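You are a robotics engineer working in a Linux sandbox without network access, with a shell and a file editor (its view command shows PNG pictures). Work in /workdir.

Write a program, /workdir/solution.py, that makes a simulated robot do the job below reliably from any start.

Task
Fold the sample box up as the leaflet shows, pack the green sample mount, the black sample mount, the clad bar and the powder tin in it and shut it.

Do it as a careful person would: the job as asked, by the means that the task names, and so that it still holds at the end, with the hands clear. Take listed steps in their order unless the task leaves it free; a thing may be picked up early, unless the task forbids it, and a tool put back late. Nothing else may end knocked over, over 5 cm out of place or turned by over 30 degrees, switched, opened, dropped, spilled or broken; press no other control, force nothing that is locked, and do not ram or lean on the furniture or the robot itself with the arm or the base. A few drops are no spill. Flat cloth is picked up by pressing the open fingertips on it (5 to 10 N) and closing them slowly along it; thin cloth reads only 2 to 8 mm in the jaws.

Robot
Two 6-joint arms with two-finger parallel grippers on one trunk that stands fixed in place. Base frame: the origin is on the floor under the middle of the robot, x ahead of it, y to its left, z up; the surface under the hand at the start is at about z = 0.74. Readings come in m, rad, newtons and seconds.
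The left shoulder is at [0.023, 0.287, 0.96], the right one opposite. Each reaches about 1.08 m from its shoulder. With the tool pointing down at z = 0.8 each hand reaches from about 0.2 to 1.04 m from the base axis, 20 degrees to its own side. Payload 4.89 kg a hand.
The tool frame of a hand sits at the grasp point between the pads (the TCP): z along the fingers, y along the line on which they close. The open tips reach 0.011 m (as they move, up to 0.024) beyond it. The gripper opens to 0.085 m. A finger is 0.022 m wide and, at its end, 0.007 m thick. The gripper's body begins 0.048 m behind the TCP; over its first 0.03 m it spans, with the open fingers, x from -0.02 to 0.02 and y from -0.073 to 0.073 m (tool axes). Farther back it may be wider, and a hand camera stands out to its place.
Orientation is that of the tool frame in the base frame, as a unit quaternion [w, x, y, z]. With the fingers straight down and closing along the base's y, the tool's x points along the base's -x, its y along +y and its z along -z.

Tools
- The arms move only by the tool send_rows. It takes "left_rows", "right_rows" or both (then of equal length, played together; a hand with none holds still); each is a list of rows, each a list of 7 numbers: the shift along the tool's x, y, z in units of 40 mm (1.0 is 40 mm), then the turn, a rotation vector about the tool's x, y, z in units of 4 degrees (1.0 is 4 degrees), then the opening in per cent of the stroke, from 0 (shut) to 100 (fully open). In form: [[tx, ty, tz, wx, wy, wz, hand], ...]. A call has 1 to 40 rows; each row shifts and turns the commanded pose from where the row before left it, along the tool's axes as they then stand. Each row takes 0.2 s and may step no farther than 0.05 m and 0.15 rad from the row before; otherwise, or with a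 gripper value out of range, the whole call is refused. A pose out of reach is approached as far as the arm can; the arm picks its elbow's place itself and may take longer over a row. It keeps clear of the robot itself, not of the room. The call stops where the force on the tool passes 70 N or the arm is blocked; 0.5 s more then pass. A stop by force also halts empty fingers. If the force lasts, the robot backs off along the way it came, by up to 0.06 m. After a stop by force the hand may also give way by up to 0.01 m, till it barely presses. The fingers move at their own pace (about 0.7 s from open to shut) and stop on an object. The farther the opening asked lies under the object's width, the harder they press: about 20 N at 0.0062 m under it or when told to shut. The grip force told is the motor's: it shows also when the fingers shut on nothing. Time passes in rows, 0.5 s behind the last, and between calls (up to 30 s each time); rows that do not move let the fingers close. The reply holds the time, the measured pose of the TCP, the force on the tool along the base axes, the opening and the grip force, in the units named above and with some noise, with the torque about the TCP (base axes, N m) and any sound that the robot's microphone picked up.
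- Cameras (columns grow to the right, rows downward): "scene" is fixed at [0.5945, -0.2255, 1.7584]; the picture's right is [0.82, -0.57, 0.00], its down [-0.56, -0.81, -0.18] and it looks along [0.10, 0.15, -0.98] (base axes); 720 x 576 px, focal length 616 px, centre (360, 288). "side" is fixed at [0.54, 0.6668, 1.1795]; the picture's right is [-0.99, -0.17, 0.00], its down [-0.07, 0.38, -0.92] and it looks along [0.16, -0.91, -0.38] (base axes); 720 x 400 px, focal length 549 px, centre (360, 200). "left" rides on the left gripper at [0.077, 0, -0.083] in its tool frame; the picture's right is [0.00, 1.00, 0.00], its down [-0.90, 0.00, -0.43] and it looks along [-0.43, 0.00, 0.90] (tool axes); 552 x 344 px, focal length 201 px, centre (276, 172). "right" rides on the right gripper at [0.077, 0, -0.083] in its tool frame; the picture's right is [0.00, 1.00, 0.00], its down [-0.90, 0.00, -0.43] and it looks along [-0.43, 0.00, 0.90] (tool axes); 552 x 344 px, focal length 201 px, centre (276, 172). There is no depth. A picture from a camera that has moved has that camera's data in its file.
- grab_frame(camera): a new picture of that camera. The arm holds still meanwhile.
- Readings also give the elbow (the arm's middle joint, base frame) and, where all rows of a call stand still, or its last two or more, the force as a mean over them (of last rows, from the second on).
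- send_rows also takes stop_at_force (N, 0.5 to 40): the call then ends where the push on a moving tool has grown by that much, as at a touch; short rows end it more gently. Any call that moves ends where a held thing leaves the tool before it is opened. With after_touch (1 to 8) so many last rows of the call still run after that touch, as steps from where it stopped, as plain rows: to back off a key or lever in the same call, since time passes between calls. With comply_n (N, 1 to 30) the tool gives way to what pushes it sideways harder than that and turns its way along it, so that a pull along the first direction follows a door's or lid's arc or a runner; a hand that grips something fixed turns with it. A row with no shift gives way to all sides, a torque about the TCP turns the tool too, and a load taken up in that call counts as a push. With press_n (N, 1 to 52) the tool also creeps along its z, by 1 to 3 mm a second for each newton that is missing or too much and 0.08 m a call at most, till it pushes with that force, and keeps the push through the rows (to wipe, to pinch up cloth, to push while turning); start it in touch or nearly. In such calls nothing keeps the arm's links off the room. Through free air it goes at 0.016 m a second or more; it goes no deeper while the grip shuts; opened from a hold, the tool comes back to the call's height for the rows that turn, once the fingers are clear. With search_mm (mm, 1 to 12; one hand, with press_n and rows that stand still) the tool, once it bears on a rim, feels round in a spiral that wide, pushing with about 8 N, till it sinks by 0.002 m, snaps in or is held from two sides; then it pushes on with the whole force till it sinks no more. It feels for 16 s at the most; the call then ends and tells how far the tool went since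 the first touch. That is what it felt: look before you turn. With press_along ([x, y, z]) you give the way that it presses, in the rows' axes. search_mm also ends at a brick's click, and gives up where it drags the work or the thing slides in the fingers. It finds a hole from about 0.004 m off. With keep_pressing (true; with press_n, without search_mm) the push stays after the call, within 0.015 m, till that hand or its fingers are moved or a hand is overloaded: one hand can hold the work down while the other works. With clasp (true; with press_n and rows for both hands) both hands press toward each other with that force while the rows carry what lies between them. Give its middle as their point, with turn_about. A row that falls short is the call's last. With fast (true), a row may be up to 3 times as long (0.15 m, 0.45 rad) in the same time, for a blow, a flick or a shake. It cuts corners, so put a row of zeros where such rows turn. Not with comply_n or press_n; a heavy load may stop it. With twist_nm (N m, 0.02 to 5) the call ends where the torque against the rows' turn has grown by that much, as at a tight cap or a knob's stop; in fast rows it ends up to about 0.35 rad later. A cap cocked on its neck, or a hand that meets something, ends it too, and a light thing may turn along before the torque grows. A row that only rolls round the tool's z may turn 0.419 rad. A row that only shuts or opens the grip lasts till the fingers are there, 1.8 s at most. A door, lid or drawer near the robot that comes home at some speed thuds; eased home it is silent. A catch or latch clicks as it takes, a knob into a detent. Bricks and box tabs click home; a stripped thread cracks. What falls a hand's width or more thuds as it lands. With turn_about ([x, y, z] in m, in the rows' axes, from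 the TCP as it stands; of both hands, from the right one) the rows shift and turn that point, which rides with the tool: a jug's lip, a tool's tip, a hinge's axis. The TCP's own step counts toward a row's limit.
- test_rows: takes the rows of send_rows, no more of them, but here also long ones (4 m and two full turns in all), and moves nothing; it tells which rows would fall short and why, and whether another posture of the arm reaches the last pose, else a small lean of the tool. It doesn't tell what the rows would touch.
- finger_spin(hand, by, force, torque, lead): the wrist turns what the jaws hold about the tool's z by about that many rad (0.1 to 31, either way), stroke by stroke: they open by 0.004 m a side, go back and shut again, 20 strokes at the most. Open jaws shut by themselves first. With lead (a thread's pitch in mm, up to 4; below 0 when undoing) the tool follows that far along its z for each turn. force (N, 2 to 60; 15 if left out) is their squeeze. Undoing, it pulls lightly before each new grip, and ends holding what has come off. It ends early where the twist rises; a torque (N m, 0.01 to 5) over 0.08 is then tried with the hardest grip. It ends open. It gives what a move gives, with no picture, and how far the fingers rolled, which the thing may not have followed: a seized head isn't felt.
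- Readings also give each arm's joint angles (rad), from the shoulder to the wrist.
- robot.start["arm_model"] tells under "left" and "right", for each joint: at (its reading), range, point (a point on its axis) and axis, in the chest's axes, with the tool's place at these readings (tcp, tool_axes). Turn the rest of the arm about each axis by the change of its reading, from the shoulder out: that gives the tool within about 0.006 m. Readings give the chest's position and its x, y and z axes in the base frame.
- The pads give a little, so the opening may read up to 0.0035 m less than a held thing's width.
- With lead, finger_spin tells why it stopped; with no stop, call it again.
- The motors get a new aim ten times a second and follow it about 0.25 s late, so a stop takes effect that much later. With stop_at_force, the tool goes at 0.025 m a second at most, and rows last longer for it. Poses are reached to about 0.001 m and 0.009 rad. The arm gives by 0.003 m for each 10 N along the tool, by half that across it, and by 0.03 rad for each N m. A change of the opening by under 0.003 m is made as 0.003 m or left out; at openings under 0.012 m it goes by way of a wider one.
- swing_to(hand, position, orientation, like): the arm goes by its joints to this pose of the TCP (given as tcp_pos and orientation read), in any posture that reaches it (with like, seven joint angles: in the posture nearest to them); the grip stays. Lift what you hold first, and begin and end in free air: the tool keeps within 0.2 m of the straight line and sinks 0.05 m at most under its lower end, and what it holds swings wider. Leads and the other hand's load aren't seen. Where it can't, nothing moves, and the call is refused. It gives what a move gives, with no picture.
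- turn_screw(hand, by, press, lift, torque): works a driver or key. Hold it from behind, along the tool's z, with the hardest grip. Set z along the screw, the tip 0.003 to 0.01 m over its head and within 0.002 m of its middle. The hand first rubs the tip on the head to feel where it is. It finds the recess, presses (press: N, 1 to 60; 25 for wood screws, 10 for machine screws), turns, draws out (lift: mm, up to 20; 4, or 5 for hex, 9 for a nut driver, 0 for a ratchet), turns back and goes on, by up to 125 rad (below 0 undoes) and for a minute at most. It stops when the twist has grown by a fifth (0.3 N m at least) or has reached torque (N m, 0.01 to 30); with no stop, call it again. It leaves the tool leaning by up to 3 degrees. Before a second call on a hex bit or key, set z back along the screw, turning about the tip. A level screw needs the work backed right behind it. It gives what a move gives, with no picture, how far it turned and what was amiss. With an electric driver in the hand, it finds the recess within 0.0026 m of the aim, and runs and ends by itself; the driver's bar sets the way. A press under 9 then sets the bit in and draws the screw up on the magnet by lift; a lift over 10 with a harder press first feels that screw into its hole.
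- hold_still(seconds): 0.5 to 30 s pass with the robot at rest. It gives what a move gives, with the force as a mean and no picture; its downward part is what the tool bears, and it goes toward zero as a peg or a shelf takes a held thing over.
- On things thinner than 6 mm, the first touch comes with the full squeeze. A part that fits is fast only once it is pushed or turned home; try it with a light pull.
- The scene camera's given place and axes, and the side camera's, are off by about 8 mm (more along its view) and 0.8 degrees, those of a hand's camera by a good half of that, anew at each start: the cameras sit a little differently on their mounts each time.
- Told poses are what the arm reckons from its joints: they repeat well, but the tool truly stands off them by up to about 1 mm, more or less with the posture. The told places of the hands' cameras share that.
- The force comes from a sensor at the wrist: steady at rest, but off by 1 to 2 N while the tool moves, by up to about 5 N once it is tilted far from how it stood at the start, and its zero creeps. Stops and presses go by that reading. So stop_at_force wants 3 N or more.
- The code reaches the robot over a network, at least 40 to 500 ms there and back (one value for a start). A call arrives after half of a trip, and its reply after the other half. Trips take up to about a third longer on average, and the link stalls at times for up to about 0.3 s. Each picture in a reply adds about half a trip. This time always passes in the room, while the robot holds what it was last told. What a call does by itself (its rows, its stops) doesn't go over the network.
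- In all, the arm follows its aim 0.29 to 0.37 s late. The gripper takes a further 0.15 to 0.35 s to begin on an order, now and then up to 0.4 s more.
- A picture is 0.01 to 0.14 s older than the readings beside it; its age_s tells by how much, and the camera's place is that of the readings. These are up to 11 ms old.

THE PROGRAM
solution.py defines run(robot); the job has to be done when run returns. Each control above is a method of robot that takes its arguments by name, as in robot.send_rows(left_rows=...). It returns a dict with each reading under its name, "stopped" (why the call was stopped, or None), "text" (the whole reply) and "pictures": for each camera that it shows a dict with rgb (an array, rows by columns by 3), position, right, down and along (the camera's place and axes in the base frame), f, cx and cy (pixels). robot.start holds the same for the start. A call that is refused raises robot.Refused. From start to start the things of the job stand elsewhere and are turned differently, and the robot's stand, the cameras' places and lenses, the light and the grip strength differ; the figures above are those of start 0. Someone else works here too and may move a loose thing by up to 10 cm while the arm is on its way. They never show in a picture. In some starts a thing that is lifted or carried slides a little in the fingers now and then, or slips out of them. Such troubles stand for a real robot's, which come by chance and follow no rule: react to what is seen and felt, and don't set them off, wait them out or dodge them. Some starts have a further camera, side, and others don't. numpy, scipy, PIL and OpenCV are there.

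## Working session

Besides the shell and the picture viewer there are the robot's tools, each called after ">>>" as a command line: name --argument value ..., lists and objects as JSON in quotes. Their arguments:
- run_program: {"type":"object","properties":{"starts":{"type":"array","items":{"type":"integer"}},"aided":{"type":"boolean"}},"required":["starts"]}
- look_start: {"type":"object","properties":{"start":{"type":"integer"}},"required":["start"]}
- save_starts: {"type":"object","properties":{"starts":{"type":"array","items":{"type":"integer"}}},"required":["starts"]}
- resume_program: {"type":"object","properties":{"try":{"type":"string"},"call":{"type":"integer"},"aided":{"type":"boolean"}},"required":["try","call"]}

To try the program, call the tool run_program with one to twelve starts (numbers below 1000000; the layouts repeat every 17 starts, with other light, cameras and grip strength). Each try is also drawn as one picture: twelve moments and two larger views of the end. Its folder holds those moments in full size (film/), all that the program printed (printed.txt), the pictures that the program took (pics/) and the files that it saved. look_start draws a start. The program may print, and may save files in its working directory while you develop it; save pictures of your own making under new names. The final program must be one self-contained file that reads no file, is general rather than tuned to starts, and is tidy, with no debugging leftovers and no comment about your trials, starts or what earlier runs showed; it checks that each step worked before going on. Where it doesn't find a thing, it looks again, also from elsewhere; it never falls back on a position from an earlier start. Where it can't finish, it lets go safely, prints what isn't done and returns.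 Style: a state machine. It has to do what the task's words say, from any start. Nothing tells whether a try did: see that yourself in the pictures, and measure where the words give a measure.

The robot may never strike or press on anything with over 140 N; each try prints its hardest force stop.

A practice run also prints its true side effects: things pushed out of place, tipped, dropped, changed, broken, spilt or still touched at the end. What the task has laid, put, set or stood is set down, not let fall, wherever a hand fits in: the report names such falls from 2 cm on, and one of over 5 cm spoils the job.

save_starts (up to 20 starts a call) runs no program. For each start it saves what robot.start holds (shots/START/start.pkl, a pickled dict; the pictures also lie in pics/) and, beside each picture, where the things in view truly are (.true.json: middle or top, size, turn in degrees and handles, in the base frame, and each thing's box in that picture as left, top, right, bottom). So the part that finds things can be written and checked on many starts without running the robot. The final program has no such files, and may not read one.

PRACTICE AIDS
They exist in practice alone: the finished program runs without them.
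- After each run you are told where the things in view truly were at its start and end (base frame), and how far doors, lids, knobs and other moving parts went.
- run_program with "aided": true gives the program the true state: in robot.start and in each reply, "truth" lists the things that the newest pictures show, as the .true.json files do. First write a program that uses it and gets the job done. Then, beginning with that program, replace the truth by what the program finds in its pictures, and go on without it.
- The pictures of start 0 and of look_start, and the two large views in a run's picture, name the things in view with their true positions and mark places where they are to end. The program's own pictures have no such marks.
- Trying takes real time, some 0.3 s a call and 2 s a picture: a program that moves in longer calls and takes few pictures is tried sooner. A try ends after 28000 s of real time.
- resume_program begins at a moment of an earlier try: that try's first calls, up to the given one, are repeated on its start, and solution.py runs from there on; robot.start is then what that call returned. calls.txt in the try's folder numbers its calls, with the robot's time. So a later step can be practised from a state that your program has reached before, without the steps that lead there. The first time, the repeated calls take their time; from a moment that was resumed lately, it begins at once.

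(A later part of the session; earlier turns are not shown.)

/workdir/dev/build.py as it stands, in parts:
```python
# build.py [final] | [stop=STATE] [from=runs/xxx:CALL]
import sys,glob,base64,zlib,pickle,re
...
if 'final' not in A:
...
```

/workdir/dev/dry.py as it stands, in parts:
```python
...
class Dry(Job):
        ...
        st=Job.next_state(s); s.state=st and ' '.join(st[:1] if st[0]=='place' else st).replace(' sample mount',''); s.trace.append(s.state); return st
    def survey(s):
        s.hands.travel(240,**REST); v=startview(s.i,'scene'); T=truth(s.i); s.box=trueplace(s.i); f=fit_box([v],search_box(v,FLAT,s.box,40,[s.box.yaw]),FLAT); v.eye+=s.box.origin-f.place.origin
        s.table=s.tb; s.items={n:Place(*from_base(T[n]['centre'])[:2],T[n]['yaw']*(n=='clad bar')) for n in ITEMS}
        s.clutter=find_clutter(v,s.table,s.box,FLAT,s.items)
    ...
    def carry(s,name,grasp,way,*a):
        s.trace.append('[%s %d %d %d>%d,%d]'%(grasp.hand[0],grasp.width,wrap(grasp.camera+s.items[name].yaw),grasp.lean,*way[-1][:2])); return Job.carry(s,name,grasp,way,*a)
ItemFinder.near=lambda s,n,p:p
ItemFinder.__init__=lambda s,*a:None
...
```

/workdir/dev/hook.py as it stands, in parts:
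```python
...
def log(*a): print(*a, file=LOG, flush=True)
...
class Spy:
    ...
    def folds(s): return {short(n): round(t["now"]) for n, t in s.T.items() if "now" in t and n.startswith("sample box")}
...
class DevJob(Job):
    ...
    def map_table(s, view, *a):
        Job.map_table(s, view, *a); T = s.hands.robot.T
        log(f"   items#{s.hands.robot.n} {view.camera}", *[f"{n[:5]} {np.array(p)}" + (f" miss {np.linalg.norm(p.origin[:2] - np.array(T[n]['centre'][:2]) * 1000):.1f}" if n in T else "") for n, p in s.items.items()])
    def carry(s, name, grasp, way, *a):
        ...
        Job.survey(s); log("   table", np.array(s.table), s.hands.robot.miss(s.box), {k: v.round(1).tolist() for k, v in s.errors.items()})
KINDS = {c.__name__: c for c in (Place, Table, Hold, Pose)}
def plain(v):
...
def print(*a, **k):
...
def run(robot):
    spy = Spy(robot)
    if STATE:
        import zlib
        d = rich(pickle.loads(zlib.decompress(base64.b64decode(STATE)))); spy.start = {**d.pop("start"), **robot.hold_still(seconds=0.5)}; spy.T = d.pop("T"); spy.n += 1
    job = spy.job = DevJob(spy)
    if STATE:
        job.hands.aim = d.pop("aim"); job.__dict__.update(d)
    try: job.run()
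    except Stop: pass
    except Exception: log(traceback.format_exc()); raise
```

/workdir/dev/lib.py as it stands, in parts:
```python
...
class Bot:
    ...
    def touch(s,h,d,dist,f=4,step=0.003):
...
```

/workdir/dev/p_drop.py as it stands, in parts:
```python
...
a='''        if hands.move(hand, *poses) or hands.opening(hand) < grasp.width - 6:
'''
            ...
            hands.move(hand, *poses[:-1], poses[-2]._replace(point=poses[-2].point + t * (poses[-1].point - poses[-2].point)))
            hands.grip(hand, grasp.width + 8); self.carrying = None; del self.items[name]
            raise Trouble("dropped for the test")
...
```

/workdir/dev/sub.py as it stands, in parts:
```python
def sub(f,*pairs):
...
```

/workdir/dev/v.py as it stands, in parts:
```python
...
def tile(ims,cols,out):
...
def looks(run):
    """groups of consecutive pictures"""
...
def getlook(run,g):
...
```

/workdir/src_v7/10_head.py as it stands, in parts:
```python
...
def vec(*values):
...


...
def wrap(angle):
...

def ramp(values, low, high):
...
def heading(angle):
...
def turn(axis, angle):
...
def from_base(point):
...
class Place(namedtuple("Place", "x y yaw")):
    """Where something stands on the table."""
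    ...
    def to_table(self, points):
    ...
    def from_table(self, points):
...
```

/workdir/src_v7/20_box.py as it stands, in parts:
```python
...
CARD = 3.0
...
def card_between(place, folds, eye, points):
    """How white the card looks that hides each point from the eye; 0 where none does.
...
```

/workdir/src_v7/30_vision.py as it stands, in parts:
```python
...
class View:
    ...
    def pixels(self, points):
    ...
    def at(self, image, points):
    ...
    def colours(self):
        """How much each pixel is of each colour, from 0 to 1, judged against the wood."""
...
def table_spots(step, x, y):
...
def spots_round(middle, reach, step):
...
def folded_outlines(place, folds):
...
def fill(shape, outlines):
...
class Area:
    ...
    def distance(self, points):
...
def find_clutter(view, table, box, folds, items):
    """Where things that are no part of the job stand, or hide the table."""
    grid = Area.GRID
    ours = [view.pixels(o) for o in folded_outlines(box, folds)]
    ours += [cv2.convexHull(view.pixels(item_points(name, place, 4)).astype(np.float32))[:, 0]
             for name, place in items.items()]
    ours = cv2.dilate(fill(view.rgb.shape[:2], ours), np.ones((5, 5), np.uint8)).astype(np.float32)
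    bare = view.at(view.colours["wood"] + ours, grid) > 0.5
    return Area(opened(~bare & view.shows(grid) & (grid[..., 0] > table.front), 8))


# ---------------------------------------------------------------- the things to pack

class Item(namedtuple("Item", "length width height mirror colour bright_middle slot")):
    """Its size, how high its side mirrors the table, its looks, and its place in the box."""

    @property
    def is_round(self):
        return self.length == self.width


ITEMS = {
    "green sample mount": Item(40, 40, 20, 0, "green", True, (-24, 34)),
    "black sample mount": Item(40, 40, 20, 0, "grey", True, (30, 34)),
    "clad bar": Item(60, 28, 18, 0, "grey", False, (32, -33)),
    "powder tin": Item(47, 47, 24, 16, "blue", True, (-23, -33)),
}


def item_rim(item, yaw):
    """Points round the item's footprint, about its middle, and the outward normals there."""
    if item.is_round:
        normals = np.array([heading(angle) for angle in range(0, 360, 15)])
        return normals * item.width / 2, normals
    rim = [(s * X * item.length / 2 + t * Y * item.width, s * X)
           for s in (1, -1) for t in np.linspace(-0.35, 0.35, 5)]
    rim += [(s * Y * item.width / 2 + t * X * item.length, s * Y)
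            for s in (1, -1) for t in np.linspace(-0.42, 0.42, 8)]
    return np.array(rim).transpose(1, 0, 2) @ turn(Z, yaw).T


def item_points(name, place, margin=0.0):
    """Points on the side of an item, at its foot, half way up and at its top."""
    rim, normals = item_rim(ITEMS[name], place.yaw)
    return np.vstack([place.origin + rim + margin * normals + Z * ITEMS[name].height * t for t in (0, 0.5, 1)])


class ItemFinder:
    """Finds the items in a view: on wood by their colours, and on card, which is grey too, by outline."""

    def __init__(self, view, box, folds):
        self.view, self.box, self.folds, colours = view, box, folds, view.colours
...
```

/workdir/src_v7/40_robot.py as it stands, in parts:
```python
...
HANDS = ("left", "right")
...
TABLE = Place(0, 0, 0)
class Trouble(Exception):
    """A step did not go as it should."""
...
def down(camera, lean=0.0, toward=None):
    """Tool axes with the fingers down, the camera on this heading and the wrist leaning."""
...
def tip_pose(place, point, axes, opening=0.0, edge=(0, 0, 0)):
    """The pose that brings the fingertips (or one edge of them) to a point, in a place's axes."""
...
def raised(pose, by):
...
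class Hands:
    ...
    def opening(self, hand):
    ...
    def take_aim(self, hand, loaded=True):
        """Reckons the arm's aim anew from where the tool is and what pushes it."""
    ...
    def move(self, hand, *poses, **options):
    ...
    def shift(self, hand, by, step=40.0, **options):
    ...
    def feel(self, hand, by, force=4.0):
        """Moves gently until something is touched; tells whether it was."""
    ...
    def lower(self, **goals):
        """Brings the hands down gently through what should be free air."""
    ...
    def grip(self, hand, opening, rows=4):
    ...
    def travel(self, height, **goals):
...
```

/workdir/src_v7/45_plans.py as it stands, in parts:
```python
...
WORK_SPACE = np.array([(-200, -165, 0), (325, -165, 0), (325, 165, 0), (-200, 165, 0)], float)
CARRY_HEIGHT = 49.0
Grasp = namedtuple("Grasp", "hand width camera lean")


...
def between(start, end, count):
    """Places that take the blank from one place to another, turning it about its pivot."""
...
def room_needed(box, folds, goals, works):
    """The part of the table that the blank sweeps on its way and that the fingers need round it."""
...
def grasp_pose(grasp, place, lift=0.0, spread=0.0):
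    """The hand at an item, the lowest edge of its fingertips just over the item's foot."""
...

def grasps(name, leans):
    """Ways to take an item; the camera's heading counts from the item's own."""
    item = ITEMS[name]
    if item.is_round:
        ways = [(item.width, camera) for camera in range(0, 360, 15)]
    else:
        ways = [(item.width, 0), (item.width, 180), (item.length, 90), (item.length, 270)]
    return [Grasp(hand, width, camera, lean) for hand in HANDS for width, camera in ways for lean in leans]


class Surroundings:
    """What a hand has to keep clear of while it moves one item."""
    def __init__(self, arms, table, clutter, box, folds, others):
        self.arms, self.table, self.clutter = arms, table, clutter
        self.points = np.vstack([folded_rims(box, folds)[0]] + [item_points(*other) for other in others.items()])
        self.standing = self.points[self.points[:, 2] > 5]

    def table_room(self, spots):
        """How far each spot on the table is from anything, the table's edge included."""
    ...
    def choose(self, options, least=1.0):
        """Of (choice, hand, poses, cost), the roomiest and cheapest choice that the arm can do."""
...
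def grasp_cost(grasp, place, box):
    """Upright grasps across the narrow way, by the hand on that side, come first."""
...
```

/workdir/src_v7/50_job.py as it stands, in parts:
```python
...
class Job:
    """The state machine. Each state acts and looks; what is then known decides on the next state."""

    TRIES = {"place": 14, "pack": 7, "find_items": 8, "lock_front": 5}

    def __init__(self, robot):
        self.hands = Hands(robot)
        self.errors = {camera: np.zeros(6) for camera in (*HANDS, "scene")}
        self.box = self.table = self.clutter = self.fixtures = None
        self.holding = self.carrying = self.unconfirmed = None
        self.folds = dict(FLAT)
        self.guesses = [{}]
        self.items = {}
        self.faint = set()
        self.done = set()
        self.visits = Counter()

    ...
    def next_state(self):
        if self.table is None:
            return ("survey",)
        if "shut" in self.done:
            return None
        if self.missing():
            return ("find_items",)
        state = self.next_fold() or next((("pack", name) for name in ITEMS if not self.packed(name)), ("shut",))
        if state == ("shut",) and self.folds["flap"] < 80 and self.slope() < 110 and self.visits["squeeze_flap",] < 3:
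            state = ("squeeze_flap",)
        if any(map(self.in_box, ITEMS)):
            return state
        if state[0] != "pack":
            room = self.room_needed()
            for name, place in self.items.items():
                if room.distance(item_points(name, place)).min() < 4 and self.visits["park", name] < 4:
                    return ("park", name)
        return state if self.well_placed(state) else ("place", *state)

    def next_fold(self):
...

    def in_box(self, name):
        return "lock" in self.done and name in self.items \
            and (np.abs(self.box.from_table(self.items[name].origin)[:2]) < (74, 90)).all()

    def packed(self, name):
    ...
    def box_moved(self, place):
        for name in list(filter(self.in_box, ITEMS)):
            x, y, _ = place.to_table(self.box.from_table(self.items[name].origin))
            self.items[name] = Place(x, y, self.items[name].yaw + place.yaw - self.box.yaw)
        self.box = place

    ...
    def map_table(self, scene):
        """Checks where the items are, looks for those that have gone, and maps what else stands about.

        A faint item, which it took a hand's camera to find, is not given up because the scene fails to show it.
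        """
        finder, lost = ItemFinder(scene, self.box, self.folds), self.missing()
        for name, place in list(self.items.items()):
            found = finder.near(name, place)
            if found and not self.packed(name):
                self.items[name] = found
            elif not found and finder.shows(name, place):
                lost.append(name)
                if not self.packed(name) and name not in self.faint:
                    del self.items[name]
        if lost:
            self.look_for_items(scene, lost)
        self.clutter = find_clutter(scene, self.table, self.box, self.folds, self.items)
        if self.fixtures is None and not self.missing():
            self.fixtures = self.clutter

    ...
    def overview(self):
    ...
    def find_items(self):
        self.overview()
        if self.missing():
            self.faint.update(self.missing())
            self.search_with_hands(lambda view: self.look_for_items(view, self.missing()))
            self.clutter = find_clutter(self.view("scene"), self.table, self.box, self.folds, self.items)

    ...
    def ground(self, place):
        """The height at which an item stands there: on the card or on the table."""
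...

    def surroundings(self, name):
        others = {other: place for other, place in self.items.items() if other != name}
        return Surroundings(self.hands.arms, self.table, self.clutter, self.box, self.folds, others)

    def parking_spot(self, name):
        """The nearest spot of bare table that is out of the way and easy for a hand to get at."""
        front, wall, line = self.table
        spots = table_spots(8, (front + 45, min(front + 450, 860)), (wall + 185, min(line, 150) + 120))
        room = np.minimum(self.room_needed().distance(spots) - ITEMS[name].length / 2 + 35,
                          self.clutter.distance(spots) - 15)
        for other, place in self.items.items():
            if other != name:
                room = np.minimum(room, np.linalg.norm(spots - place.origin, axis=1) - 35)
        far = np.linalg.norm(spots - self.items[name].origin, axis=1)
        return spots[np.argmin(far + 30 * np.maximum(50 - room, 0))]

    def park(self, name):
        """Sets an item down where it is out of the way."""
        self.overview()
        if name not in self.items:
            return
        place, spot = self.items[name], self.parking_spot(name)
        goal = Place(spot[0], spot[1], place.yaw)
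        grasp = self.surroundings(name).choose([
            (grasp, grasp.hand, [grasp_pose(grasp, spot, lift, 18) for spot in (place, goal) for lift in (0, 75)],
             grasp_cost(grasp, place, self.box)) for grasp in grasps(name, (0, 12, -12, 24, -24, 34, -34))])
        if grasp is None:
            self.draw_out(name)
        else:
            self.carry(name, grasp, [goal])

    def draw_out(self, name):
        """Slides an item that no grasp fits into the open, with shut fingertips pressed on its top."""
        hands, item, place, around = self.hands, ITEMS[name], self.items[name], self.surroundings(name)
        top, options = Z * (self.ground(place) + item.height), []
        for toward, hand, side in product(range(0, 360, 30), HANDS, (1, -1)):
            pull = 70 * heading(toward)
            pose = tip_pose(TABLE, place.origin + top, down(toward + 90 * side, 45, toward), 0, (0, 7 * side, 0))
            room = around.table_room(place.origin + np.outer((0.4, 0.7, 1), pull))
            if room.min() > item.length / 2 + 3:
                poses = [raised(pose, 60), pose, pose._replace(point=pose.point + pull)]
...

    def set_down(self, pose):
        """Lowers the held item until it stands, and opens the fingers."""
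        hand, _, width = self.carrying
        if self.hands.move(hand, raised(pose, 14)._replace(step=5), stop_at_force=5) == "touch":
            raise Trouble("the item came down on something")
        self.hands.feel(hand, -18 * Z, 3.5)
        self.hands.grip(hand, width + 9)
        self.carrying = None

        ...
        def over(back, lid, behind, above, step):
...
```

```bash
cd /workdir && python3 - <<'E'
exec(open('dev/sub.py').read())
s=open('src/30_vision.py').read()
i=s.index('# ---------------------------------------------------------------- the things to pack')
s=s[:i]+'''# ---------------------------------------------------------------- the things to pack

class Shape(namedtuple("Shape", "length width height mirror colour face")):
    """An item's size as it lies, how high its side mirrors the table, and its looks."""

    @property
    def is_round(self):
        return self.length == self.width

    def rim(self, yaw):
        """Points round the footprint, about its middle, and the outward normals there."""
        if self.is_round:
            normals = np.array([heading(angle) for angle in range(0, 360, 15)])
            return normals * self.width / 2, normals
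        rim = [(s * X * self.length / 2 + t * Y * self.width, s * X)
               for s in (1, -1) for t in np.linspace(-0.35, 0.35, 5)]
        rim += [(s * Y * self.width / 2 + t * X * self.length, s * Y)
                for s in (1, -1) for t in np.linspace(-0.42, 0.42, 8)]
        return np.array(rim).transpose(1, 0, 2) @ turn(Z, yaw).T

    def tumbled(self):
        """The same item upside down, and on its side."""
        plain = self._replace(colour="green" if self.colour == "green" else "grey", face="plain")
        return [plain, plain._replace(width=self.height, height=self.width, mirror=0)]


ITEMS = {
    "green sample mount": Shape(40, 40, 20, 0, "green", "bright"),
    "black sample mount": Shape(40, 40, 20, 0, "grey", "bright"),
    "clad bar": Shape(60, 28, 18, 0, "grey", "rough"),
    "powder tin": Shape(47, 47, 24, 16, "blue", "bright"),
}
PACKING = dict(zip(ITEMS, [(-24, 34), (30, 34), (32, -33), (-23, -33)]))


class Item(namedtuple("Item", "shape place")):
    """How and where an item lies."""

    @property
    def origin(self):
        return self.place.origin

    def points(self, margin=0.0, levels=(0, 0.5, 1)):
        """Points round its side, at these shares of its height."""
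        rim, normals = self.shape.rim(self.place.yaw)
        return np.vstack([self.origin + rim + margin * normals + Z * self.shape.height * t for t in levels])


class ItemFinder:
    """Finds the items in a view: on wood by their colours, and on card, which is grey too, by outline."""

    def __init__(self, view, box, folds):
        self.view, self.box, self.folds, colours = view, box, folds, view.colours
        card = fill(view.rgb.shape[:2], [view.pixels(o) for o in folded_outlines(box, folds)])
        self.card = cv2.dilate(card, np.ones((5, 5), np.uint8)).astype(np.float32)
        self.thing = np.clip(colours["grey"] * (1 - self.card) + colours["green"] + colours["blue"], 0, 1)
        self.light = np.log(colours["light"])
        self.lively = ramp(np.abs(self.light - cv2.blur(self.light, (7, 7))), 0.02, 0.08)

    def shows(self, item):
        """Whether the item's top would be in plain sight."""
        return self.in_sight(item.points(4, [1])).all()

    def in_sight(self, points):
        return self.view.shows(points) & (card_between(self.box, self.folds, self.view.eye, points) == 0)

    def scores(self, shape, middles, yaw):
        """How well the shape would fit the picture at each of these places."""
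        view = self.view
        rim, normals = shape.rim(yaw)
        top = middles[:, None] + Z * shape.height
        facing = np.einsum("mnk,nk->mn", view.eye - top - rim, normals) > 0
        edge = top + rim - Z * (shape.height - shape.mirror) * facing[..., None]
        seen = view.shows(edge)
        share = seen / np.maximum(seen.sum(1, keepdims=True), 0.75 * len(rim))
        pixel = np.linalg.norm(view.eye - edge, axis=2, keepdims=True) / view.focal
        contrast = sum(view.at(self.thing, edge - gap * normals) - view.at(self.thing, edge + gap * normals)
                       for gap in (np.maximum(2, 1.6 * pixel), np.maximum(4.5, 3 * pixel))) / 2
        weakest = np.sort(np.where(seen, contrast, 0.5), 1)[:, :6].mean(1)
        across = np.array([view.at(self.light, edge + gap * normals) for gap in (-3, -1.5, 0, 1.5, 3)])
        steps = ramp(np.abs(across[2:] - across[:-2]), 0.04, 0.13)
        outline = ramp(((0.8 * steps.max(0) + 0.2 * steps[1]) * share).sum(1), 0.55, 1.0)
        if shape.face != "plain":
            outline *= ramp(view.at(self.lively, top + 0.45 * rim[::2]).mean(1), 0.1, 0.3)
        form = np.maximum(0.75 * (contrast * share).sum(1) + 0.25 * weakest,
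                          outline * (view.at(self.card, edge).mean(1) > 0.2))
        own = view.at(view.colours[shape.colour], top + rim - 3.5 * normals).mean(1)
        bright = ramp(view.at(view.colours["light"], top + rim[::4] / 5).mean(1), 0.85, 1.15)
        face = {"bright": 0.7 + 0.3 * bright, "rough": 1 - 0.1 * bright, "plain": 0.85}[shape.face]
        return np.minimum(own / 0.6, 1) * form * face

    def best(self, shape, middles, yaws):
        scores = np.array([self.scores(shape, middles, yaw) for yaw in yaws])
        i, j = np.unravel_index(scores.argmax(), scores.shape)
        return middles[j], yaws[i], scores[i, j]

    def locate(self, shape, spots):
        """The best score of the shape near any of the spots, and the item that this makes."""
        middle, yaw, score = self.best(shape, spots, [0] if shape.is_round else np.arange(0, 180, 10.0))
        for step in (1.5, 0.5):
            middle, yaw, score = self.best(shape, spots_round(middle, 3 * step, step),
                                           [0] if shape.is_round else yaw + 2 * step * np.arange(-3, 4))
        return score, Item(shape, Place(middle[0], middle[1], yaw))

    def near(self, item):
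        """The item as it lies, if it is about where it was taken to be."""
        score, found = self.locate(item.shape, spots_round(item.place, 9, 3))
        return found if score > 0.42 else None

    def search(self, wanted, spots):
        """Those of the wanted items that lie at any of the spots in one of their shapes, no two in one spot."""
        view, ring = self.view, np.array([heading(angle) for angle in range(0, 360, 45)])
        plain = any(shape.face == "plain" for shapes in wanted.values() for shape in shapes)
        marks = self.thing + self.card * (1 if plain else self.lively)
        spots = spots[self.in_sight(spots + 18 * Z)]
        spots = spots[view.at(marks, spots[:, None] + 13 * ring + 20 * Z).mean(1) > 0.35]
        spots = spots[view.at(self.thing, spots[:, None] + 50 * ring + 10 * Z).mean(1) < 0.6]
        found = {}
        while len(spots):
            fits = [(*self.locate(shape, spots), name) for name in wanted if name not in found
                    for shape in wanted[name]]
            fits = [fit for fit in fits if fit[0] > 0.48]
            if not fits:
                break
            _, item, name = max(fits, key=lambda fit: fit[0] + (fit[1].shape.colour != "grey"))
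            found[name] = item
            spots = spots[np.linalg.norm(spots - item.origin, axis=1) > 30]
        return found
'''
open('src/30_vision.py','w').write(s)
sub('src/30_vision.py','''    ours += [cv2.convexHull(view.pixels(item_points(name, place, 4)).astype(np.float32))[:, 0]
             for name, place in items.items()]
''','''    ours += [cv2.convexHull(view.pixels(item.points(4)).astype(np.float32))[:, 0] for item in items]
''')
sub('src/45_plans.py',
'''def grasps(name, leans):
    """Ways to take an item; the camera's heading counts from the item's own."""
    item = ITEMS[name]
    if item.is_round:
        ways = [(item.width, camera) for camera in range(0, 360, 15)]
    else:
        ways = [(item.width, 0), (item.width, 180), (item.length, 90), (item.length, 270)]
''','''def grasps(shape, leans):
    """Ways to take an item; the camera's heading counts from the item's own."""
    if shape.is_round:
        ways = [(shape.width, camera) for camera in range(0, 360, 15)]
    else:
        ways = [(shape.width, 0), (shape.width, 180), (shape.length, 90), (shape.length, 270)]
''',
'''[item_points(*other) for other in others.items()])''','''[other.points() for other in others])''',
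'''CARRY_HEIGHT = 49.0
''','''CARRY_HEIGHT = 49.0
UNDER_LID = 32.0
''')
sub('src/50_job.py',
'''"pack": 7,''','''"pack": 10,''',
'''        self.faint = set()
        self.done = set()
''','''        self.faint, self.fallen, self.done = set(), set(), set()
''',
'''            for name, place in self.items.items():
                if room.distance(item_points(name, place)).min() < 4''','''            for name, item in self.items.items():
                if room.distance(item.points()).min() < 4''',
'''            x, y, _ = place.to_table(self.box.from_table(self.items[name].origin))
            self.items[name] = Place(x, y, self.items[name].yaw + place.yaw - self.box.yaw)
''','''            shape, was = self.items[name]
            x, y, _ = place.to_table(self.box.from_table(was.origin))
            self.items[name] = Item(shape, Place(x, y, was.yaw + place.yaw - self.box.yaw))
''',
'''        for name, place in self.items.items():
            if name not in names:
                spots = spots[np.linalg.norm(spots - place.origin, axis=1) > 28]
        found = ItemFinder(view, self.box, self.folds).search(names, spots)
''','''        for other in self.others(*names):
            spots = spots[np.linalg.norm(spots - other.origin, axis=1) > 28]
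        wanted = {name: [ITEMS[name]] + ITEMS[name].tumbled() * (name in self.fallen) for name in names}
        found = ItemFinder(view, self.box, self.folds).search(wanted, spots)
''',
'''        for name, place in list(self.items.items()):
            found = finder.near(name, place)
''','''        for name, item in list(self.items.items()):
            found = finder.near(item)
''',
'''finder.shows(name, place)''','''finder.shows(item)''',
'''find_clutter(scene, self.table, self.box, self.folds, self.items)''','''find_clutter(scene, self.table, self.box, self.folds, self.items.values())''',
'''find_clutter(self.view("scene"), self.table, self.box, self.folds, self.items)''','''find_clutter(self.view("scene"), self.table, self.box, self.folds, self.items.values())''',
'''    def in_box(self, name):
''','''    def others(self, *names):
        return [item for name, item in self.items.items() if name not in names]

    def in_box(self, name):
''')
s=open('src/50_job.py').read()
i=s.index('    def surroundings(self, name):'); j=s.index('    def set_down(self, pose):')
s=s[:i]+'''    def surroundings(self, name):
        return Surroundings(self.hands.arms, self.table, self.clutter, self.box, self.folds, self.others(name))

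    def parking_spot(self, name):
        """The nearest spot of bare table that is out of the way and easy for a hand to get at."""
        (front, wall, line), item = self.table, self.items[name]
        spots = table_spots(8, (front + 45, min(front + 450, 860)), (wall + 185, min(line, 150) + 120))
        room = np.min([self.room_needed().distance(spots) - item.shape.length / 2 + 35,
                       self.clutter.distance(spots) - 15,
                       *[np.linalg.norm(spots - other.origin, axis=1) - 35 for other in self.others(name)]], 0)
        far = np.linalg.norm(spots - item.origin, axis=1)
        return spots[np.argmin(far + 30 * np.maximum(50 - room, 0))]

    def park(self, name):
        """Sets an item down where it is out of the way."""
        self.overview()
        if name not in self.items:
            return
        (shape, place), spot = self.items[name], self.parking_spot(name)
        goal = Place(spot[0], spot[1], place.yaw)
        grasp = self.surroundings(name).choose([
            (grasp, grasp.hand, [grasp_pose(grasp, spot, lift, 18) for spot in (place, goal) for lift in (0, 75)],
             grasp_cost(grasp, place, self.box)) for grasp in grasps(shape, (0, 12, -12, 24, -24, 34, -34))])
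        if grasp is None:
            self.draw_out(name)
        else:
            self.carry(name, grasp, [goal])

    def draw_out(self, name):
        """Draws an item into the open with shut fingertips pressed on its top. One on its rim tips over."""
        hands, (shape, place), around = self.hands, self.items[name], self.surroundings(name)
        top, options = place.origin + Z * (self.ground(place) + shape.height), []
        headings = (place.yaw + 90, place.yaw - 90) if shape.height > UNDER_LID else range(0, 360, 30)
        for toward, hand, side in product(headings, HANDS, (1, -1)):
            pull = (32 if self.in_box(name) else 70) * heading(toward)
            pose = tip_pose(TABLE, top, down(toward + 90 * side, 45, toward), 0, (0, 7 * side, 0))
            room = around.table_room(place.origin + np.outer((0, 0.4, 0.7, 1), pull))
            if room[1:].min() > min(room[0], shape.length / 2) + 3:
                poses = [raised(pose, 60), pose, pose._replace(point=pose.point + pull)]
                options.append(((hand, pose, pull), hand, poses, -room[-1]))
        choice = around.choose(options)
        if choice is None:
            raise Trouble("no way to get at the " + name)
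        hand, pose, pull = choice
        found = self.approach(name, hand, raised(pose, 60))
        if found:
            del self.items[name]
            hands.lower(**{hand: pose._replace(point=vec(*(pose.point + found.origin - place.origin)[:2],
                                                         pose.point[2] + 56 - top[2]))})
            if not hands.feel(hand, (top[2] - 62) * Z):
                raise Trouble(f"the {name} is not under the fingers")
            hands.shift(hand, -2 * Z)
            hands.shift(hand, pull, 6)
            hands.shift(hand, 50 * Z, 10)

    def slot(self, name):
        """The item's own place in the box or, if that is taken, the nearest free one."""
        shape = self.items[name].shape
        spots = table_spots(2, (-64 + shape.width / 2, 69 - shape.width / 2),
                            (-76 + shape.length / 2, 77 - shape.length / 2))
        cost = np.linalg.norm(spots[:, :2] - PACKING[name], axis=1)
        rim = spots[:, None] + shape.rim(90)[0]
        for other in self.others(name):
            gap = np.linalg.norm(rim[:, :, None] - self.box.from_table(other.points(0, [0])), axis=3).min((1, 2))
            cost += 100 * np.maximum(6 - gap, 0)
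        return self.box.to_table(spots[np.argmin(cost)])

    def packing_moves(self, name):
        """The ways of taking an item to its slot, as options to choose from. It comes in over a side."""
        (shape, place), (x, y, _) = self.items[name], self.slot(name)
        gate = self.box.to_table((-10, np.copysign(205, self.box.from_table(place.origin)[1]), 0))
        gate, foot = (place.origin, CARD) if self.in_box(name) else (gate, 0.0)
        for grasp in grasps(shape, [0]):
            for yaw in np.array((180, 90, 270)) - grasp.camera if shape.is_round else (90, 270):
                way = [Place(gate[0], gate[1], place.yaw), Place(gate[0], gate[1], self.box.yaw + yaw),
                       Place(x, y, self.box.yaw + yaw)]
                poses = [grasp_pose(grasp, place, lift, 18) for lift in (foot, 75)]
                poses += [grasp_pose(grasp, way[-1], CARD, 9)]
                poses += [grasp_pose(grasp, spot, CARRY_HEIGHT) for spot in between(place, way[0], 2)]
                twist = abs(wrap(way[-1].yaw - place.yaw))
                yield (grasp, way), grasp.hand, poses, grasp_cost(grasp, place, self.box) + twist / 40

    def pack(self, name):
        """Sets an item down on the box's floor. One that has fallen in is taken up and set down anew."""
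        self.overview()
        if name not in self.items or self.packed(name):
            return
        on_rim = self.items[name].shape.height > UNDER_LID
        choice = None if on_rim else self.surroundings(name).choose(list(self.packing_moves(name)))
        if self.in_box(name) and self.visits["pack", name] > 7:
            self.done.add(name)
        elif choice:
            self.carry(name, *choice)
        elif on_rim or self.in_box(name):
            self.draw_out(name)
        else:
            self.park(name)

    def approach(self, name, hand, pose):
        """Brings the hand over an item and tells where that is, or None if it has to be looked for again.

        An item that only the scene's camera finds, but twice in the same place, counts as being there.
        """
        shape, planned = self.items[name]
        self.hands.travel(175, **{hand: pose})
        self.hands.take_aim(hand, loaded=False)
        found = ItemFinder(self.view(hand), self.box, self.folds).near(self.items[name])
        if found:
            turned = (not shape.is_round) * ((found.place.yaw - planned.yaw + 90) % 180 - 90)
            return found.place._replace(yaw=planned.yaw + turned)
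        if self.unconfirmed and np.linalg.norm(self.unconfirmed.origin - planned.origin) < 5:
            return planned
        self.unconfirmed = planned
        self.faint.discard(name)
        return None

    def carry(self, name, grasp, way):
        """Takes the item, carries it low by way of these places, and sets it down by touch."""
        hands, hand = self.hands, grasp.hand
        place = self.approach(name, hand, grasp_pose(grasp, self.items[name].place, 75, 18))
        if place is None:
            return
        shape, _ = self.items.pop(name)
        hands.move(hand, grasp_pose(grasp, place, 35, 18)._replace(step=20))
        hands.lower(**{hand: grasp_pose(grasp, place, self.ground(place), 18)})
        hands.grip(hand, grasp.width - 10, 5)
        if not -5 < hands.opening(hand) - grasp.width < 3:
            raise Trouble(f"the {name} is not between the fingers")
        self.carrying = (hand, grasp_pose(grasp, place, self.ground(place), -10), grasp.width)
        poses = [grasp_pose(grasp, spot, CARRY_HEIGHT, -10)._replace(step=20) for spot in [place] + way]
        if hands.move(hand, *poses) or hands.opening(hand) < grasp.width - 6:
            self.carrying = None
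            self.fallen.add(name)
            raise Trouble(f"the {name} slipped out of the fingers")
        self.set_down(grasp_pose(grasp, way[-1], self.ground(way[-1]), -10))
        self.items[name] = Item(shape, way[-1])
        if self.in_box(name):
            self.done.add(name)
        hands.shift(hand, 60 * Z, 20)

'''+s[j:]
open('src/50_job.py','w').write(s)
E
grep -n "item_rim\|item_points" src/*.py dev/hook.py dev/dry.py; grep -n "s.items" dev/hook.py dev/dry.py | cut -c1-80
```

```text
dev/hook.py:54:        log(f"   items#{s.hands.robot.n} {view.camera}", *[f"{n[:
dev/hook.py:58:        Job.survey(s); log("   table", np.array(s.table), s.hands
dev/dry.py:40:        s.table=s.tb; s.items={n:Place(*from_base(T[n]['centre'])[
dev/dry.py:41:        s.clutter=find_clutter(v,s.table,s.box,FLAT,s.items)
dev/dry.py:55:        s.trace.append('[%s %d %d %d>%d,%d]'%(grasp.hand[0],grasp.
```

```bash
cd /workdir && python3 - <<'E'
exec(open('dev/sub.py').read())
sub('src/50_job.py','''            hands.lower(**{hand: pose._replace(point=vec(*(pose.point + found.origin - place.origin)[:2],
                                                         pose.point[2] + 56 - top[2]))})
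''','''            hands.lower(**{hand: pose._replace(point=pose.point + found.origin + 56 * Z - top)})
''','-room[-1]))','-room[-1] / 2))')
sub('dev/hook.py','f"{n[:5]} {np.array(p)}"','f"{n[:5]}{\'\' if p.shape == ITEMS[n] else \'[flip]\' if p.shape.height == ITEMS[n].height else \'[side]\'} {np.array(p.place)}"',
'(Place, Table, Hold, Pose)}','(Place, Table, Hold, Pose, Item, Shape)}',
'job.__dict__.update(d)\n','job.__dict__.update(d)\n        job.items = {n: p if isinstance(p, Item) else Item(ITEMS[n], p) for n, p in job.items.items()}\n',
'''    def survey(s):''','''    def draw_out(s, name):
        log("   draw_out", name); return Job.draw_out(s, name)
    def survey(s):''')
sub('dev/dry.py',"{n:Place(*from_base(T[n]['centre'])[:2],T[n]['yaw']*(n=='clad bar')) for n in ITEMS}","{n:Item(ITEMS[n],Place(*from_base(T[n]['centre'])[:2],T[n]['yaw']*(n=='clad bar'))) for n in ITEMS}",
"FLAT,s.items)","FLAT,s.items.values())","s.items[name].yaw","s.items[name].place.yaw","lambda s,n,p:p","lambda s,p:p")
sub('dev/p_drop.py',"self.carrying = None; del self.items[name]","self.carrying = None; self.fallen.add(name)")
E
python3 dev/dry.py 2 9 2>&1 | tail; cat > dev/t28.py <<'E'
exec(open('/workdir/dev/v.py').read())
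run=sys.argv[1]
for n in map(int,sys.argv[2:]):
    V,T,F,d=getlook(run,[n]); v=V[0]; F=d['folds']; I=ItemFinder(v,Place(*d['box']),F); tr=d['truth']; print(n,v.camera)
    for name in ITEMS:
        p=from_base(tr[name]['centre']); z=p[2]; p[2]=0
        if not v.shows(p): continue
        out=[]
        for sh in [ITEMS[name]]+ITEMS[name].tumbled():
            s,it=I.locate(sh,spots_round(p,12,3)); out.append(f'{s:.2f}/{np.linalg.norm(it.origin-p):.0f}@{it.place.yaw:.0f}')
        line=f'   {name[:5]} z{z:.0f} '+' '.join(out)
        if v.camera=='scene':
            sp=table_spots(4,(400,900),(-540,330))
            for o in ITEMS: sp=sp[np.linalg.norm(sp-from_base(tr[o]['centre'])*(1,1,0),axis=1)>(28 if o!=name else 45)]
            loc=ItemFinder.locate; res=[]
            def L(sh,s): r=loc(I,sh,s); res.append(f'{r[0]:.2f}@{r[1].origin[:2].round()}'); return r
            I.locate=L; t=time.time(); I.search({name:[ITEMS[name]]+ITEMS[name].tumbled()},sp); del I.locate; line+=' | false '+' '.join(res)+f' {time.time()-t:.1f}s'
        print(line)
E
python3 dev/t28.py 059_start109 444 450 453 457
```

```text
The box is folded, packed and shut.
2 (np.float64(550.0),) 829 s 20 park black [l 40 -180 0>691,60] place place bend back wall bend right wing bend left wing bend flap place [l 40 -150 0>623,-118] [l 40 -180 0>676,-113] [r 28 157 0>684,-181] [r 47 -180 0>630,-184] squeeze_flap
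     {'roll_front/arms': 1, 'bend back wall/elbow r': 0.46, 'shut/arms': 9}
The box is folded, packed and shut.
9 (np.float64(500.0),) 810 s 21 park black [l 40 -180 0>641,54] place bend back wall bend right wing bend left wing bend flap [l 40 -180 0>573,-118] [l 40 -180 0>626,-113] [r 28 -146 -34>681,-410] [r 28 -146 0>634,-181] [r 47 -180 0>580,-184] squeeze_flap
     {'roll_front/arms': 1, 'bend back wall/elbow r': 0.46, 'shut/arms': 9}
444 scene
   green z13 0.98/1@0 0.83/1@0 0.59/6@69 | false 0.14@[ 818. -539.] 0.12@[ 818. -539.] 0.19@[ 810. -518.] 3.5s
   black z23 0.31/7@0 0.38/7@0 0.77/6@9 | false 0.43@[462. -59.] 0.53@[462. -59.] 0.48@[466. -66.] 2.3s
   clad  z12 0.82/0@89 0.70/0@89 0.72/7@80 | false 0.76@[570. -53.] 0.64@[570. -53.] 0.66@[567. -52.] 8.3s
   powde z12 0.00/25@0 0.81/2@0 0.40/7@39 | false 0.08@[ 814. -530.] 0.35@[460. -64.] 0.64@[566. -52.] 2.2s
450 left
   green z13 0.95/1@0 0.81/1@0 0.81/1@60
   black z23 0.49/7@0 0.59/7@0 0.74/6@9
   clad  z12 1.00/2@87 0.85/2@87 0.85/4@93
   powde z12 0.03/16@0 0.50/3@0 0.32/10@13
453 right
   green z13 1.00/2@0 0.85/2@0 0.75/8@76
   black z23 0.61/15@0 0.74/15@0 0.68/12@42
   clad  z12 0.95/3@90 0.83/3@90 0.85/9@89
   powde z12 0.00/13@0 0.56/2@0 0.37/12@110
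457 right
   green z13 0.97/4@0 0.82/4@0 0.80/6@82
   black z23 0.68/11@0 0.83/11@0 0.68/6@23
   clad  z12 0.95/1@91 0.83/2@91 0.82/4@92
   powde z12 0.01/12@0 0.53/5@0 0.35/10@70
```

```bash
cd /workdir && python3 - <<'E'
exec(open('dev/sub.py').read())
sub('src/30_vision.py','''        return np.minimum(own / 0.6, 1) * form * face
''','''        return np.minimum(own / 0.6, 1) * form * face * ~self.cuts_wall(top + rim)

    def cuts_wall(self, rims):
        """Which of the rims would lie partly within the box's walls and partly without."""
        within = (np.abs(self.box.from_table(rims)[..., :2] - (2, 0)) < (72, 91)).all(-1)
        return within.any(1) & ~within.all(1) & (self.folds["front wall"] > 70)
''')
E
python3 dev/t28.py 059_start109 444 450 453 457;  python3 dev/t28.py 056_start107 387; python3 dev/t28.py 056_start104 435; python3 dev/build.py from=056_start109:339 patch=p_drop.py "drop={'green sample mount':[62],'black sample mount':[88],'clad bar':[100],'powder tin':[100]}" stop=squeeze
```

```text
444 scene
   green z13 0.98/1@0 0.83/1@0 0.59/6@69 | false 0.14@[ 818. -539.] 0.12@[ 818. -539.] 0.19@[ 810. -518.] 3.8s
   black z23 0.20/6@0 0.24/6@0 0.77/6@9 | false 0.32@[840. 124.] 0.27@[840. 124.] 0.47@[466. -67.] 3.7s
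   clad  z12 0.82/0@89 0.70/0@89 0.72/7@80 | false 0.34@[838. 138.] 0.32@[838. 138.] 0.32@[833. 138.] 6.0s
   powde z12 0.00/25@0 0.81/2@0 0.40/7@39 | false 0.08@[ 814. -530.] 0.27@[836. 126.] 0.59@[568. -56.] 1.9s
450 left
   green z13 0.95/1@0 0.81/1@0 0.81/1@60
   black z23 0.15/7@0 0.18/7@0 0.74/6@9
   clad  z12 1.00/2@87 0.85/2@87 0.85/4@93
   powde z12 0.03/16@0 0.50/3@0 0.32/10@13
453 right
   green z13 1.00/2@0 0.85/2@0 0.71/3@167
   black z23 0.13/7@0 0.14/7@0 0.66/14@14
   clad  z12 0.95/3@90 0.83/3@90 0.85/9@89
   powde z12 0.00/13@0 0.56/2@0 0.37/12@110
457 right
   green z13 0.97/4@0 0.82/4@0 0.80/6@82
   black z23 0.07/10@0 0.09/10@0 0.62/11@33
   clad  z12 0.95/1@91 0.83/2@91 0.82/4@92
   powde z12 0.01/12@0 0.53/5@0 0.35/10@70
387 scene
   green z13 1.00/2@0 0.85/2@0 0.66/7@16 | false 0.00@[756. 280.] 0.00@[756. 280.] 0.00@[725. 254.] 3.1s
   black z13 0.91/2@0 0.78/2@0 0.68/3@22 | false 0.25@[702. 282.] 0.31@[702. 282.] 0.41@[703. 275.] 4.2s
   clad  z12 0.97/0@94 0.82/0@94 0.84/4@96 | false 0.39@[698. 293.] 0.33@[698. 293.] 0.35@[686. 330.] 9.7s
   powde z12 0.92/1@0 0.29/4@0 0.36/6@64 | false 0.00@[482. 282.] 0.32@[704. 276.] 0.56@[ 631. -149.] 2.1s
435 scene
   green z13 0.98/0@0 0.83/0@0 0.49/6@136 | false 0.00@[ 542. -546.] 0.00@[ 542. -546.] 0.00@[ 542. -546.] 3.7s
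   black z13 1.00/0@0 0.85/0@0 0.70/4@81 | false 0.28@[756. 230.] 0.34@[756. 230.] 0.38@[755. 224.] 2.6s
   clad  z12 0.45/2@92 0.38/2@92 0.77/1@98 | false 0.40@[809. 240.] 0.34@[809. 240.] 0.35@[795. 217.] 6.0s
   powde z12 0.91/1@0 0.39/5@0 0.50/2@20 | false 0.00@[ 542. -546.] 0.34@[756. 228.] 0.40@[729. -74.] 4.2s
```

>>> resume_program --try "056_start109" --call 339 --aided true

```text
start 109: the program ran to its end; ended at 1380 s after 255 calls; force stops 0; side effects: black sample mount was let fall 3 cm into its place; picture: runs/060_start109/film.png
truly, at the start (base frame, m): sample box middle [0.62, -0.109, 0.741], turned -117.0 degrees; green sample mount middle [0.599, 0.182, 0.75], turned -162.0 degrees; sample box inside top [0.621, -0.109, 0.743], turned -117.0 degrees; black sample mount middle [0.584, 0.111, 0.75], turned -168.0 degrees; clad bar middle [0.468, -0.339, 0.749], turned 64.0 degrees; powder tin middle [0.492, -0.478, 0.752], turned -54.0 degrees; sample box right back ear middle [0.654, -0.251, 0.741], turned to 0.0 degrees (shut 90.0, open 0.0); sample box right lid wing middle [0.742, -0.286, 0.741], turned to 0.0 degrees (shut 90.0, open 0.0); outer cone middle [0.63, 0.315, 0.876], turned -90.0 degrees; sample box right side middle [0.569, -0.207, 0.741], turned to 0.0 degrees (shut 90.0, open 0.0); sample box left front ear middle [0.584, 0.035, 0.741], turned to 0.0 degrees (shut 90.0, open 0.0); union nut middle [0.63, 0.315, 0.839], turned -90.0 degrees; sample box inner wall middle [0.494, -0.044, 0.741], turned to 0.0 degrees (shut 90.0, open 0.0); sample box wall top middle [0.514, -0.054, 0.741], turned to 0.0 degrees (shut 90.0, open 0.0); sample box left side middle [0.671, -0.01, 0.741], turned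 to 0.0 degrees (shut 90.0, open 0.0); sample box front wall middle [0.534, -0.064, 0.741], turned to -0.0 degrees (shut 90.0, open 0.0)
truly, at the end (base frame, m): sample box middle [0.521, -0.135, 0.741], turned -89.0 degrees; green sample mount middle [0.494, -0.102, 0.753], turned -132.0 degrees; sample box inside top [0.522, -0.135, 0.743], turned -89.0 degrees; black sample mount middle [0.532, -0.086, 0.753], turned 160.0 degrees; clad bar middle [0.552, -0.167, 0.757], turned -88.0 degrees; powder tin middle [0.502, -0.168, 0.755], turned 57.0 degrees; sample box wall top middle [0.447, -0.137, 0.78], turned to 89.7 degrees (shut 90.0, open 0.0); sample box inner wall middle [0.451, -0.137, 0.761], turned to 89.3 degrees (shut 90.0, open 0.0); sample box front wall middle [0.444, -0.137, 0.761], turned to 89.2 degrees (shut 90.0, open 0.0); sample box right side middle [0.523, -0.227, 0.761], turned to 89.1 degrees (shut 90.0, open 0.0); sample box right back ear middle [0.595, -0.203, 0.761], turned to 90.2 degrees (shut 90.0, open 0.0); sample box back wall middle [0.613, -0.133, 0.753], turned to 36.0 degrees (shut 90.0, open 0.0); sample box left side middle [0.519, -0.043, 0.761], turned to 89.5 degrees (shut 90.0, open 0.0); sample box left back ear middle [0.593, -0.064, 0.761], turned to 88.8 degrees (shut 90.0, open 0.0); sample box right lid wing middle [0.662, -0.225, 0.833], turned to 65.4 degrees (shut 90.0, open 0.0); sample box lid middle [0.669, -0.132, 0.823], turned to 19.6 degrees (shut 90.0, open 0.0)
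truly, parts that move: sample box right back ear turns from 90 (shut) to 0 (open) degrees: 0 at the start, 0 to 90.3 on the way, 90.2 at the end; sample box right lid wing turns from 90 (shut) to 0 (open) degrees: 0 at the start, 0 to 65.4 on the way, 65.4 at the end; sample box right side turns from 90 (shut) to 0 (open) degrees: 0 at the start, 0 to 89.1 on the way, 89.1 at the end; sample box left front ear turns from 90 (shut) to 0 (open) degrees: 0 at the start, 0 to 0 on the way, 0 at the end; sample box inner wall turns from 90 (shut) to 0 (open) degrees: 0 at the start, 0 to 89.3 on the way, 89.3 at the end; sample box wall top turns from 90 (shut) to 0 (open) degrees: 0 at the start, 0 to 89.7 on the way, 89.7 at the end; sample box left side turns from 90 (shut) to 0 (open) degrees: 0 at the start, 0 to 89.5 on the way, 89.5 at the end; sample box front wall turns from 90 (shut) to 0 (open) degrees: -0 at the start, -0 to 89.2 on the way, 89.2 at the end
pack green sample mount: dropped for the test
pack black sample mount: dropped for the test
pack black sample mount: the fingers came down on something
pack black sample mount: the fingers came down on something
pack black sample mount: the fingers came down on something
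pack black sample mount: the fingers came down on something
pack black sample mount: the fingers came down on something
pack clad bar: dropped for the test
pack clad bar: the clad bar is not between the fingers
pack powder tin: dropped for the test
```

```bash
cd /workdir && grep "^==\|^!!\|items#\|carry\|draw_out" runs/060_start109/log.txt | sed 's/ cpu.*//; s/box \[.*//' | python3 -c "
import sys,re
last=None
for l in sys.stdin:
    l=re.sub(r' +',' ',l.rstrip())
    if l.startswith('== '): last=re.search(r\"'pack', '(\w{4})\",l); print(l[:60]); continue
    if 'items#' in l:
        m=[x for x in re.findall(r'(\w+ ?(?:\[\w+\])? \[[^\]]*\] miss [\d.]+)',l) if last and x.startswith(last[1])]
        print('  ',l.split()[0],*m); continue
    print(l[:110])
"; grep -B4 -m1 "came down" runs/060_start109/log.txt | cut -c1-220
```

```text
== after #340 next ('pack', 'green sample mount')
   items#342 green [598.5 184. 0. ] miss 2.1
 carry green sample mount ('left', 40, 180, 0) [ 495. -102. 1.3]
!! pack green sample mount: dropped for the test
   items#359 green [497. -73.5 0. ] miss 1.1
== after #359 next ('pack', 'green sample mount')
   items#361 green [497. -73.8 0. ] miss 1.0
 draw_out green sample mount
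== after #368 next ('find_items',)
   items#371
== after #371 next ('pack', 'green sample mount')
   items#373 green [ 512. -100. 0.] miss 0.0
 carry green sample mount ('left', 40, 150, 0) [ 495.1 -102.2 31.4]
== after #383 next ('pack', 'black sample mount')
   items#385 black [582.5 111.5 0. ] miss 1.6
 carry black sample mount ('left', 40, 180, 0) [ 549.1 -100.8 1.3]
!! pack black sample mount: dropped for the test
   items#401 black[side] [562. -54.5 5. ] miss 27.4
== after #401 next ('pack', 'black sample mount')
   items#403 black[side] [561.9 -54.1 3. ] miss 27.3
 draw_out black sample mount
== after #410 next ('find_items',)
   items#413
== after #413 next ('pack', 'black sample mount')
   items#415 black[flip] [531. -87. 0.] miss 1.4
 carry black sample mount ('left', 40, 120, 0) [ 549. -100.8 61.4]
!! pack black sample mount: the fingers came down on something
   items#428 black[flip] [530.5 -87. 0. ] miss 1.8
== after #428 next ('pack', 'black sample mount')
   items#430 black[flip] [531. -86.8 0. ] miss 1.3
 carry black sample mount ('left', 40, 120, 0) [ 549. -100.9 61.4]
!! pack black sample mount: the fingers came down on something
   items#443 black[flip] [531. -87. 0.] miss 1.4
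== after #443 next ('pack', 'black sample mount')
   items#445 black[flip] [531.2 -86.9 0. ] miss 1.2
 carry black sample mount ('left', 40, 120, 0) [ 549.1 -100.8 61.4]
!! pack black sample mount: the fingers came down on something
   items#458 black[flip] [531. -87. 0.] miss 1.4
== after #458 next ('pack', 'black sample mount')
   items#460 black[flip] [531.2 -86.9 0. ] miss 1.2
 carry black sample mount ('left', 40, 120, 0) [ 549.1 -100.9 61.4]
!! pack black sample mount: the fingers came down on something
   items#473 black[flip] [531. -87. 0.] miss 1.4
== after #473 next ('pack', 'black sample mount')
   items#475 black[flip] [530.6 -87. 0. ] miss 1.7
 carry black sample mount ('left', 40, 120, 0) [ 549.1 -100.9 61.4]
!! pack black sample mount: the fingers came down on something
   items#488 black[flip] [530.5 -87. 0. ] miss 1.8
== after #488 next ('pack', 'black sample mount')
   items#490 black[flip] [530.6 -86.9 0. ] miss 1.6
== after #490 next ('pack', 'clad bar')
   items#492 clad [ 473. -372.5 64. ] miss 2.7
 carry clad bar ('right', 28, 180, 0) [ 552.8 -168.8 91.4]
!! pack clad bar: dropped for the test
   items#508 clad [ 577. -253. -7.] miss 2.2
== after #508 next ('pack', 'clad bar')
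   items#510 clad [ 577. -255. -3.] miss 2.2
   items#512 clad [ 577.5 -254.5 -3. ] miss 2.5
 carry clad bar ('right', 60, 270, 12) [ 591. -355. -3.]
== after #522 next ('pack', 'clad bar')
   items#524 clad [ 595. -361. 0.] miss 5.7
 carry clad bar ('right', 28, 180, 0) [ 552.7 -168.9 271.4]
!! pack clad bar: the clad bar is not between the fingers
   items#538 clad [side] [ 593.5 -362. -1. ] miss 3.9
== after #538 next ('pack', 'clad bar')
   items#540 clad [side] [ 593.5 -362. -1. ] miss 3.9
 carry clad bar ('right', 18, 180, 0) [ 551.7 -168.8 271.4]
== after #550 next ('pack', 'powder tin')
   items#552 powde [ 492.5 -479. 0. ] miss 1.1
   items#554 powde [ 493. -479. 0.] miss 1.4
 carry powder tin ('right', 47, 120, 12) [ 495. -403. 0.]
== after #564 next ('pack', 'powder tin')
   items#566 powde [ 496.5 -406. 0. ] miss 1.8
 carry powder tin ('right', 47, 180, 0) [ 498.2 -168.6 1.4]
!! pack powder tin: dropped for the test
   items#582 powde[flip] [ 505. -293.5 0. ] miss 1.1
== after #582 next ('pack', 'powder tin')
   items#584 powde[flip] [ 504.5 -294. 0. ] miss 1.5
 carry powder tin ('right', 47, 180, 0) [ 498.2 -168.6 1.4]
== after #594 next ('squeeze_flap',)
   carry black sample mount ('left', 40, 120, 0) [ 549.  -100.8   61.4]
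#416 944s  |l [12.6 48.9 80.9] e[0.4 0.6 -0.8] F[1 -1 -1] o58.3 
#418 946s  |l [13.6 46. 41.7] e[-0.7 0.4 0. ] F[1 -1 -1] o58.3 
#419 948s s |l [14.1 45.8 22.3] e[-0.1 0.2 12.6] F[0 0 1] o58.3 stopped in row 7 (left hand): the force on the tool changed by as much 
!! pack black sample mount: the fingers came down on something
```

```bash
cd /workdir && python3 - <<'E'
exec(open('dev/sub.py').read())
sub('src/45_plans.py','''[other.points() for other in others])''','''[other.points(-depth) for other in others
                                                                for depth in (0, 9, 18)])''')
E
python3 dev/t28.py 060_start109 401 405 508 510 | grep -v "powde\|green"; cat > dev/t25.py <<'E'
exec(open('/workdir/dev/v.py').read())
ims=[]
for n,xy in ((401,(540,-70)),(405,(540,-70)),(508,(577,-250)),(524,(595,-360))):
    V,T,F,d=getlook('060_start109',[n]); v=V[0]; x,y=v.pixels(vec(*xy,20)).astype(int); im=np.pad(v.rgb[:,:,::-1].astype(np.uint8),((60,60),(60,60),(0,0)))
    ims.append(cv2.resize(im[y+10:y+110,x+10:x+110],None,fx=3.5,fy=3.5,interpolation=cv2.INTER_CUBIC))
tile(ims,4,'/workdir/a.png')
E
python3 dev/t25.py
```

```text
401 scene
   black z23 0.23/6@0 0.28/6@0 0.54/4@9 | false 0.32@[841. 126.] 0.27@[841. 126.] 0.32@[834. 128.] 1.6s
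   clad  z9 0.99/3@64 0.84/3@64 0.67/2@63 | false 0.34@[838. 139.] 0.32@[838. 139.] 0.32@[833. 138.] 8.3s
405 left
   black z23 0.28/6@0 0.33/6@0 0.76/5@160
508 scene
   black z13 0.16/7@0 0.85/1@0 0.59/1@107 | false 0.32@[841. 124.] 0.28@[841. 124.] 0.32@[834. 128.] 3.3s
   clad  z14 0.62/2@-7 0.55/2@-7 0.63/3@3 | false 0.34@[838. 138.] 0.32@[838. 138.] 0.32@[834. 137.] 6.8s
510 scene
   black z13 0.17/6@0 0.85/1@0 0.58/2@110 | false 0.32@[841. 124.] 0.34@[606. 281.] 0.38@[653. 280.] 4.3s
   clad  z14 0.62/2@-7 0.55/2@-7 0.62/3@3 | false 0.41@[644. 268.] 0.35@[644. 268.] 0.37@[612. 264.] 8.0s
```

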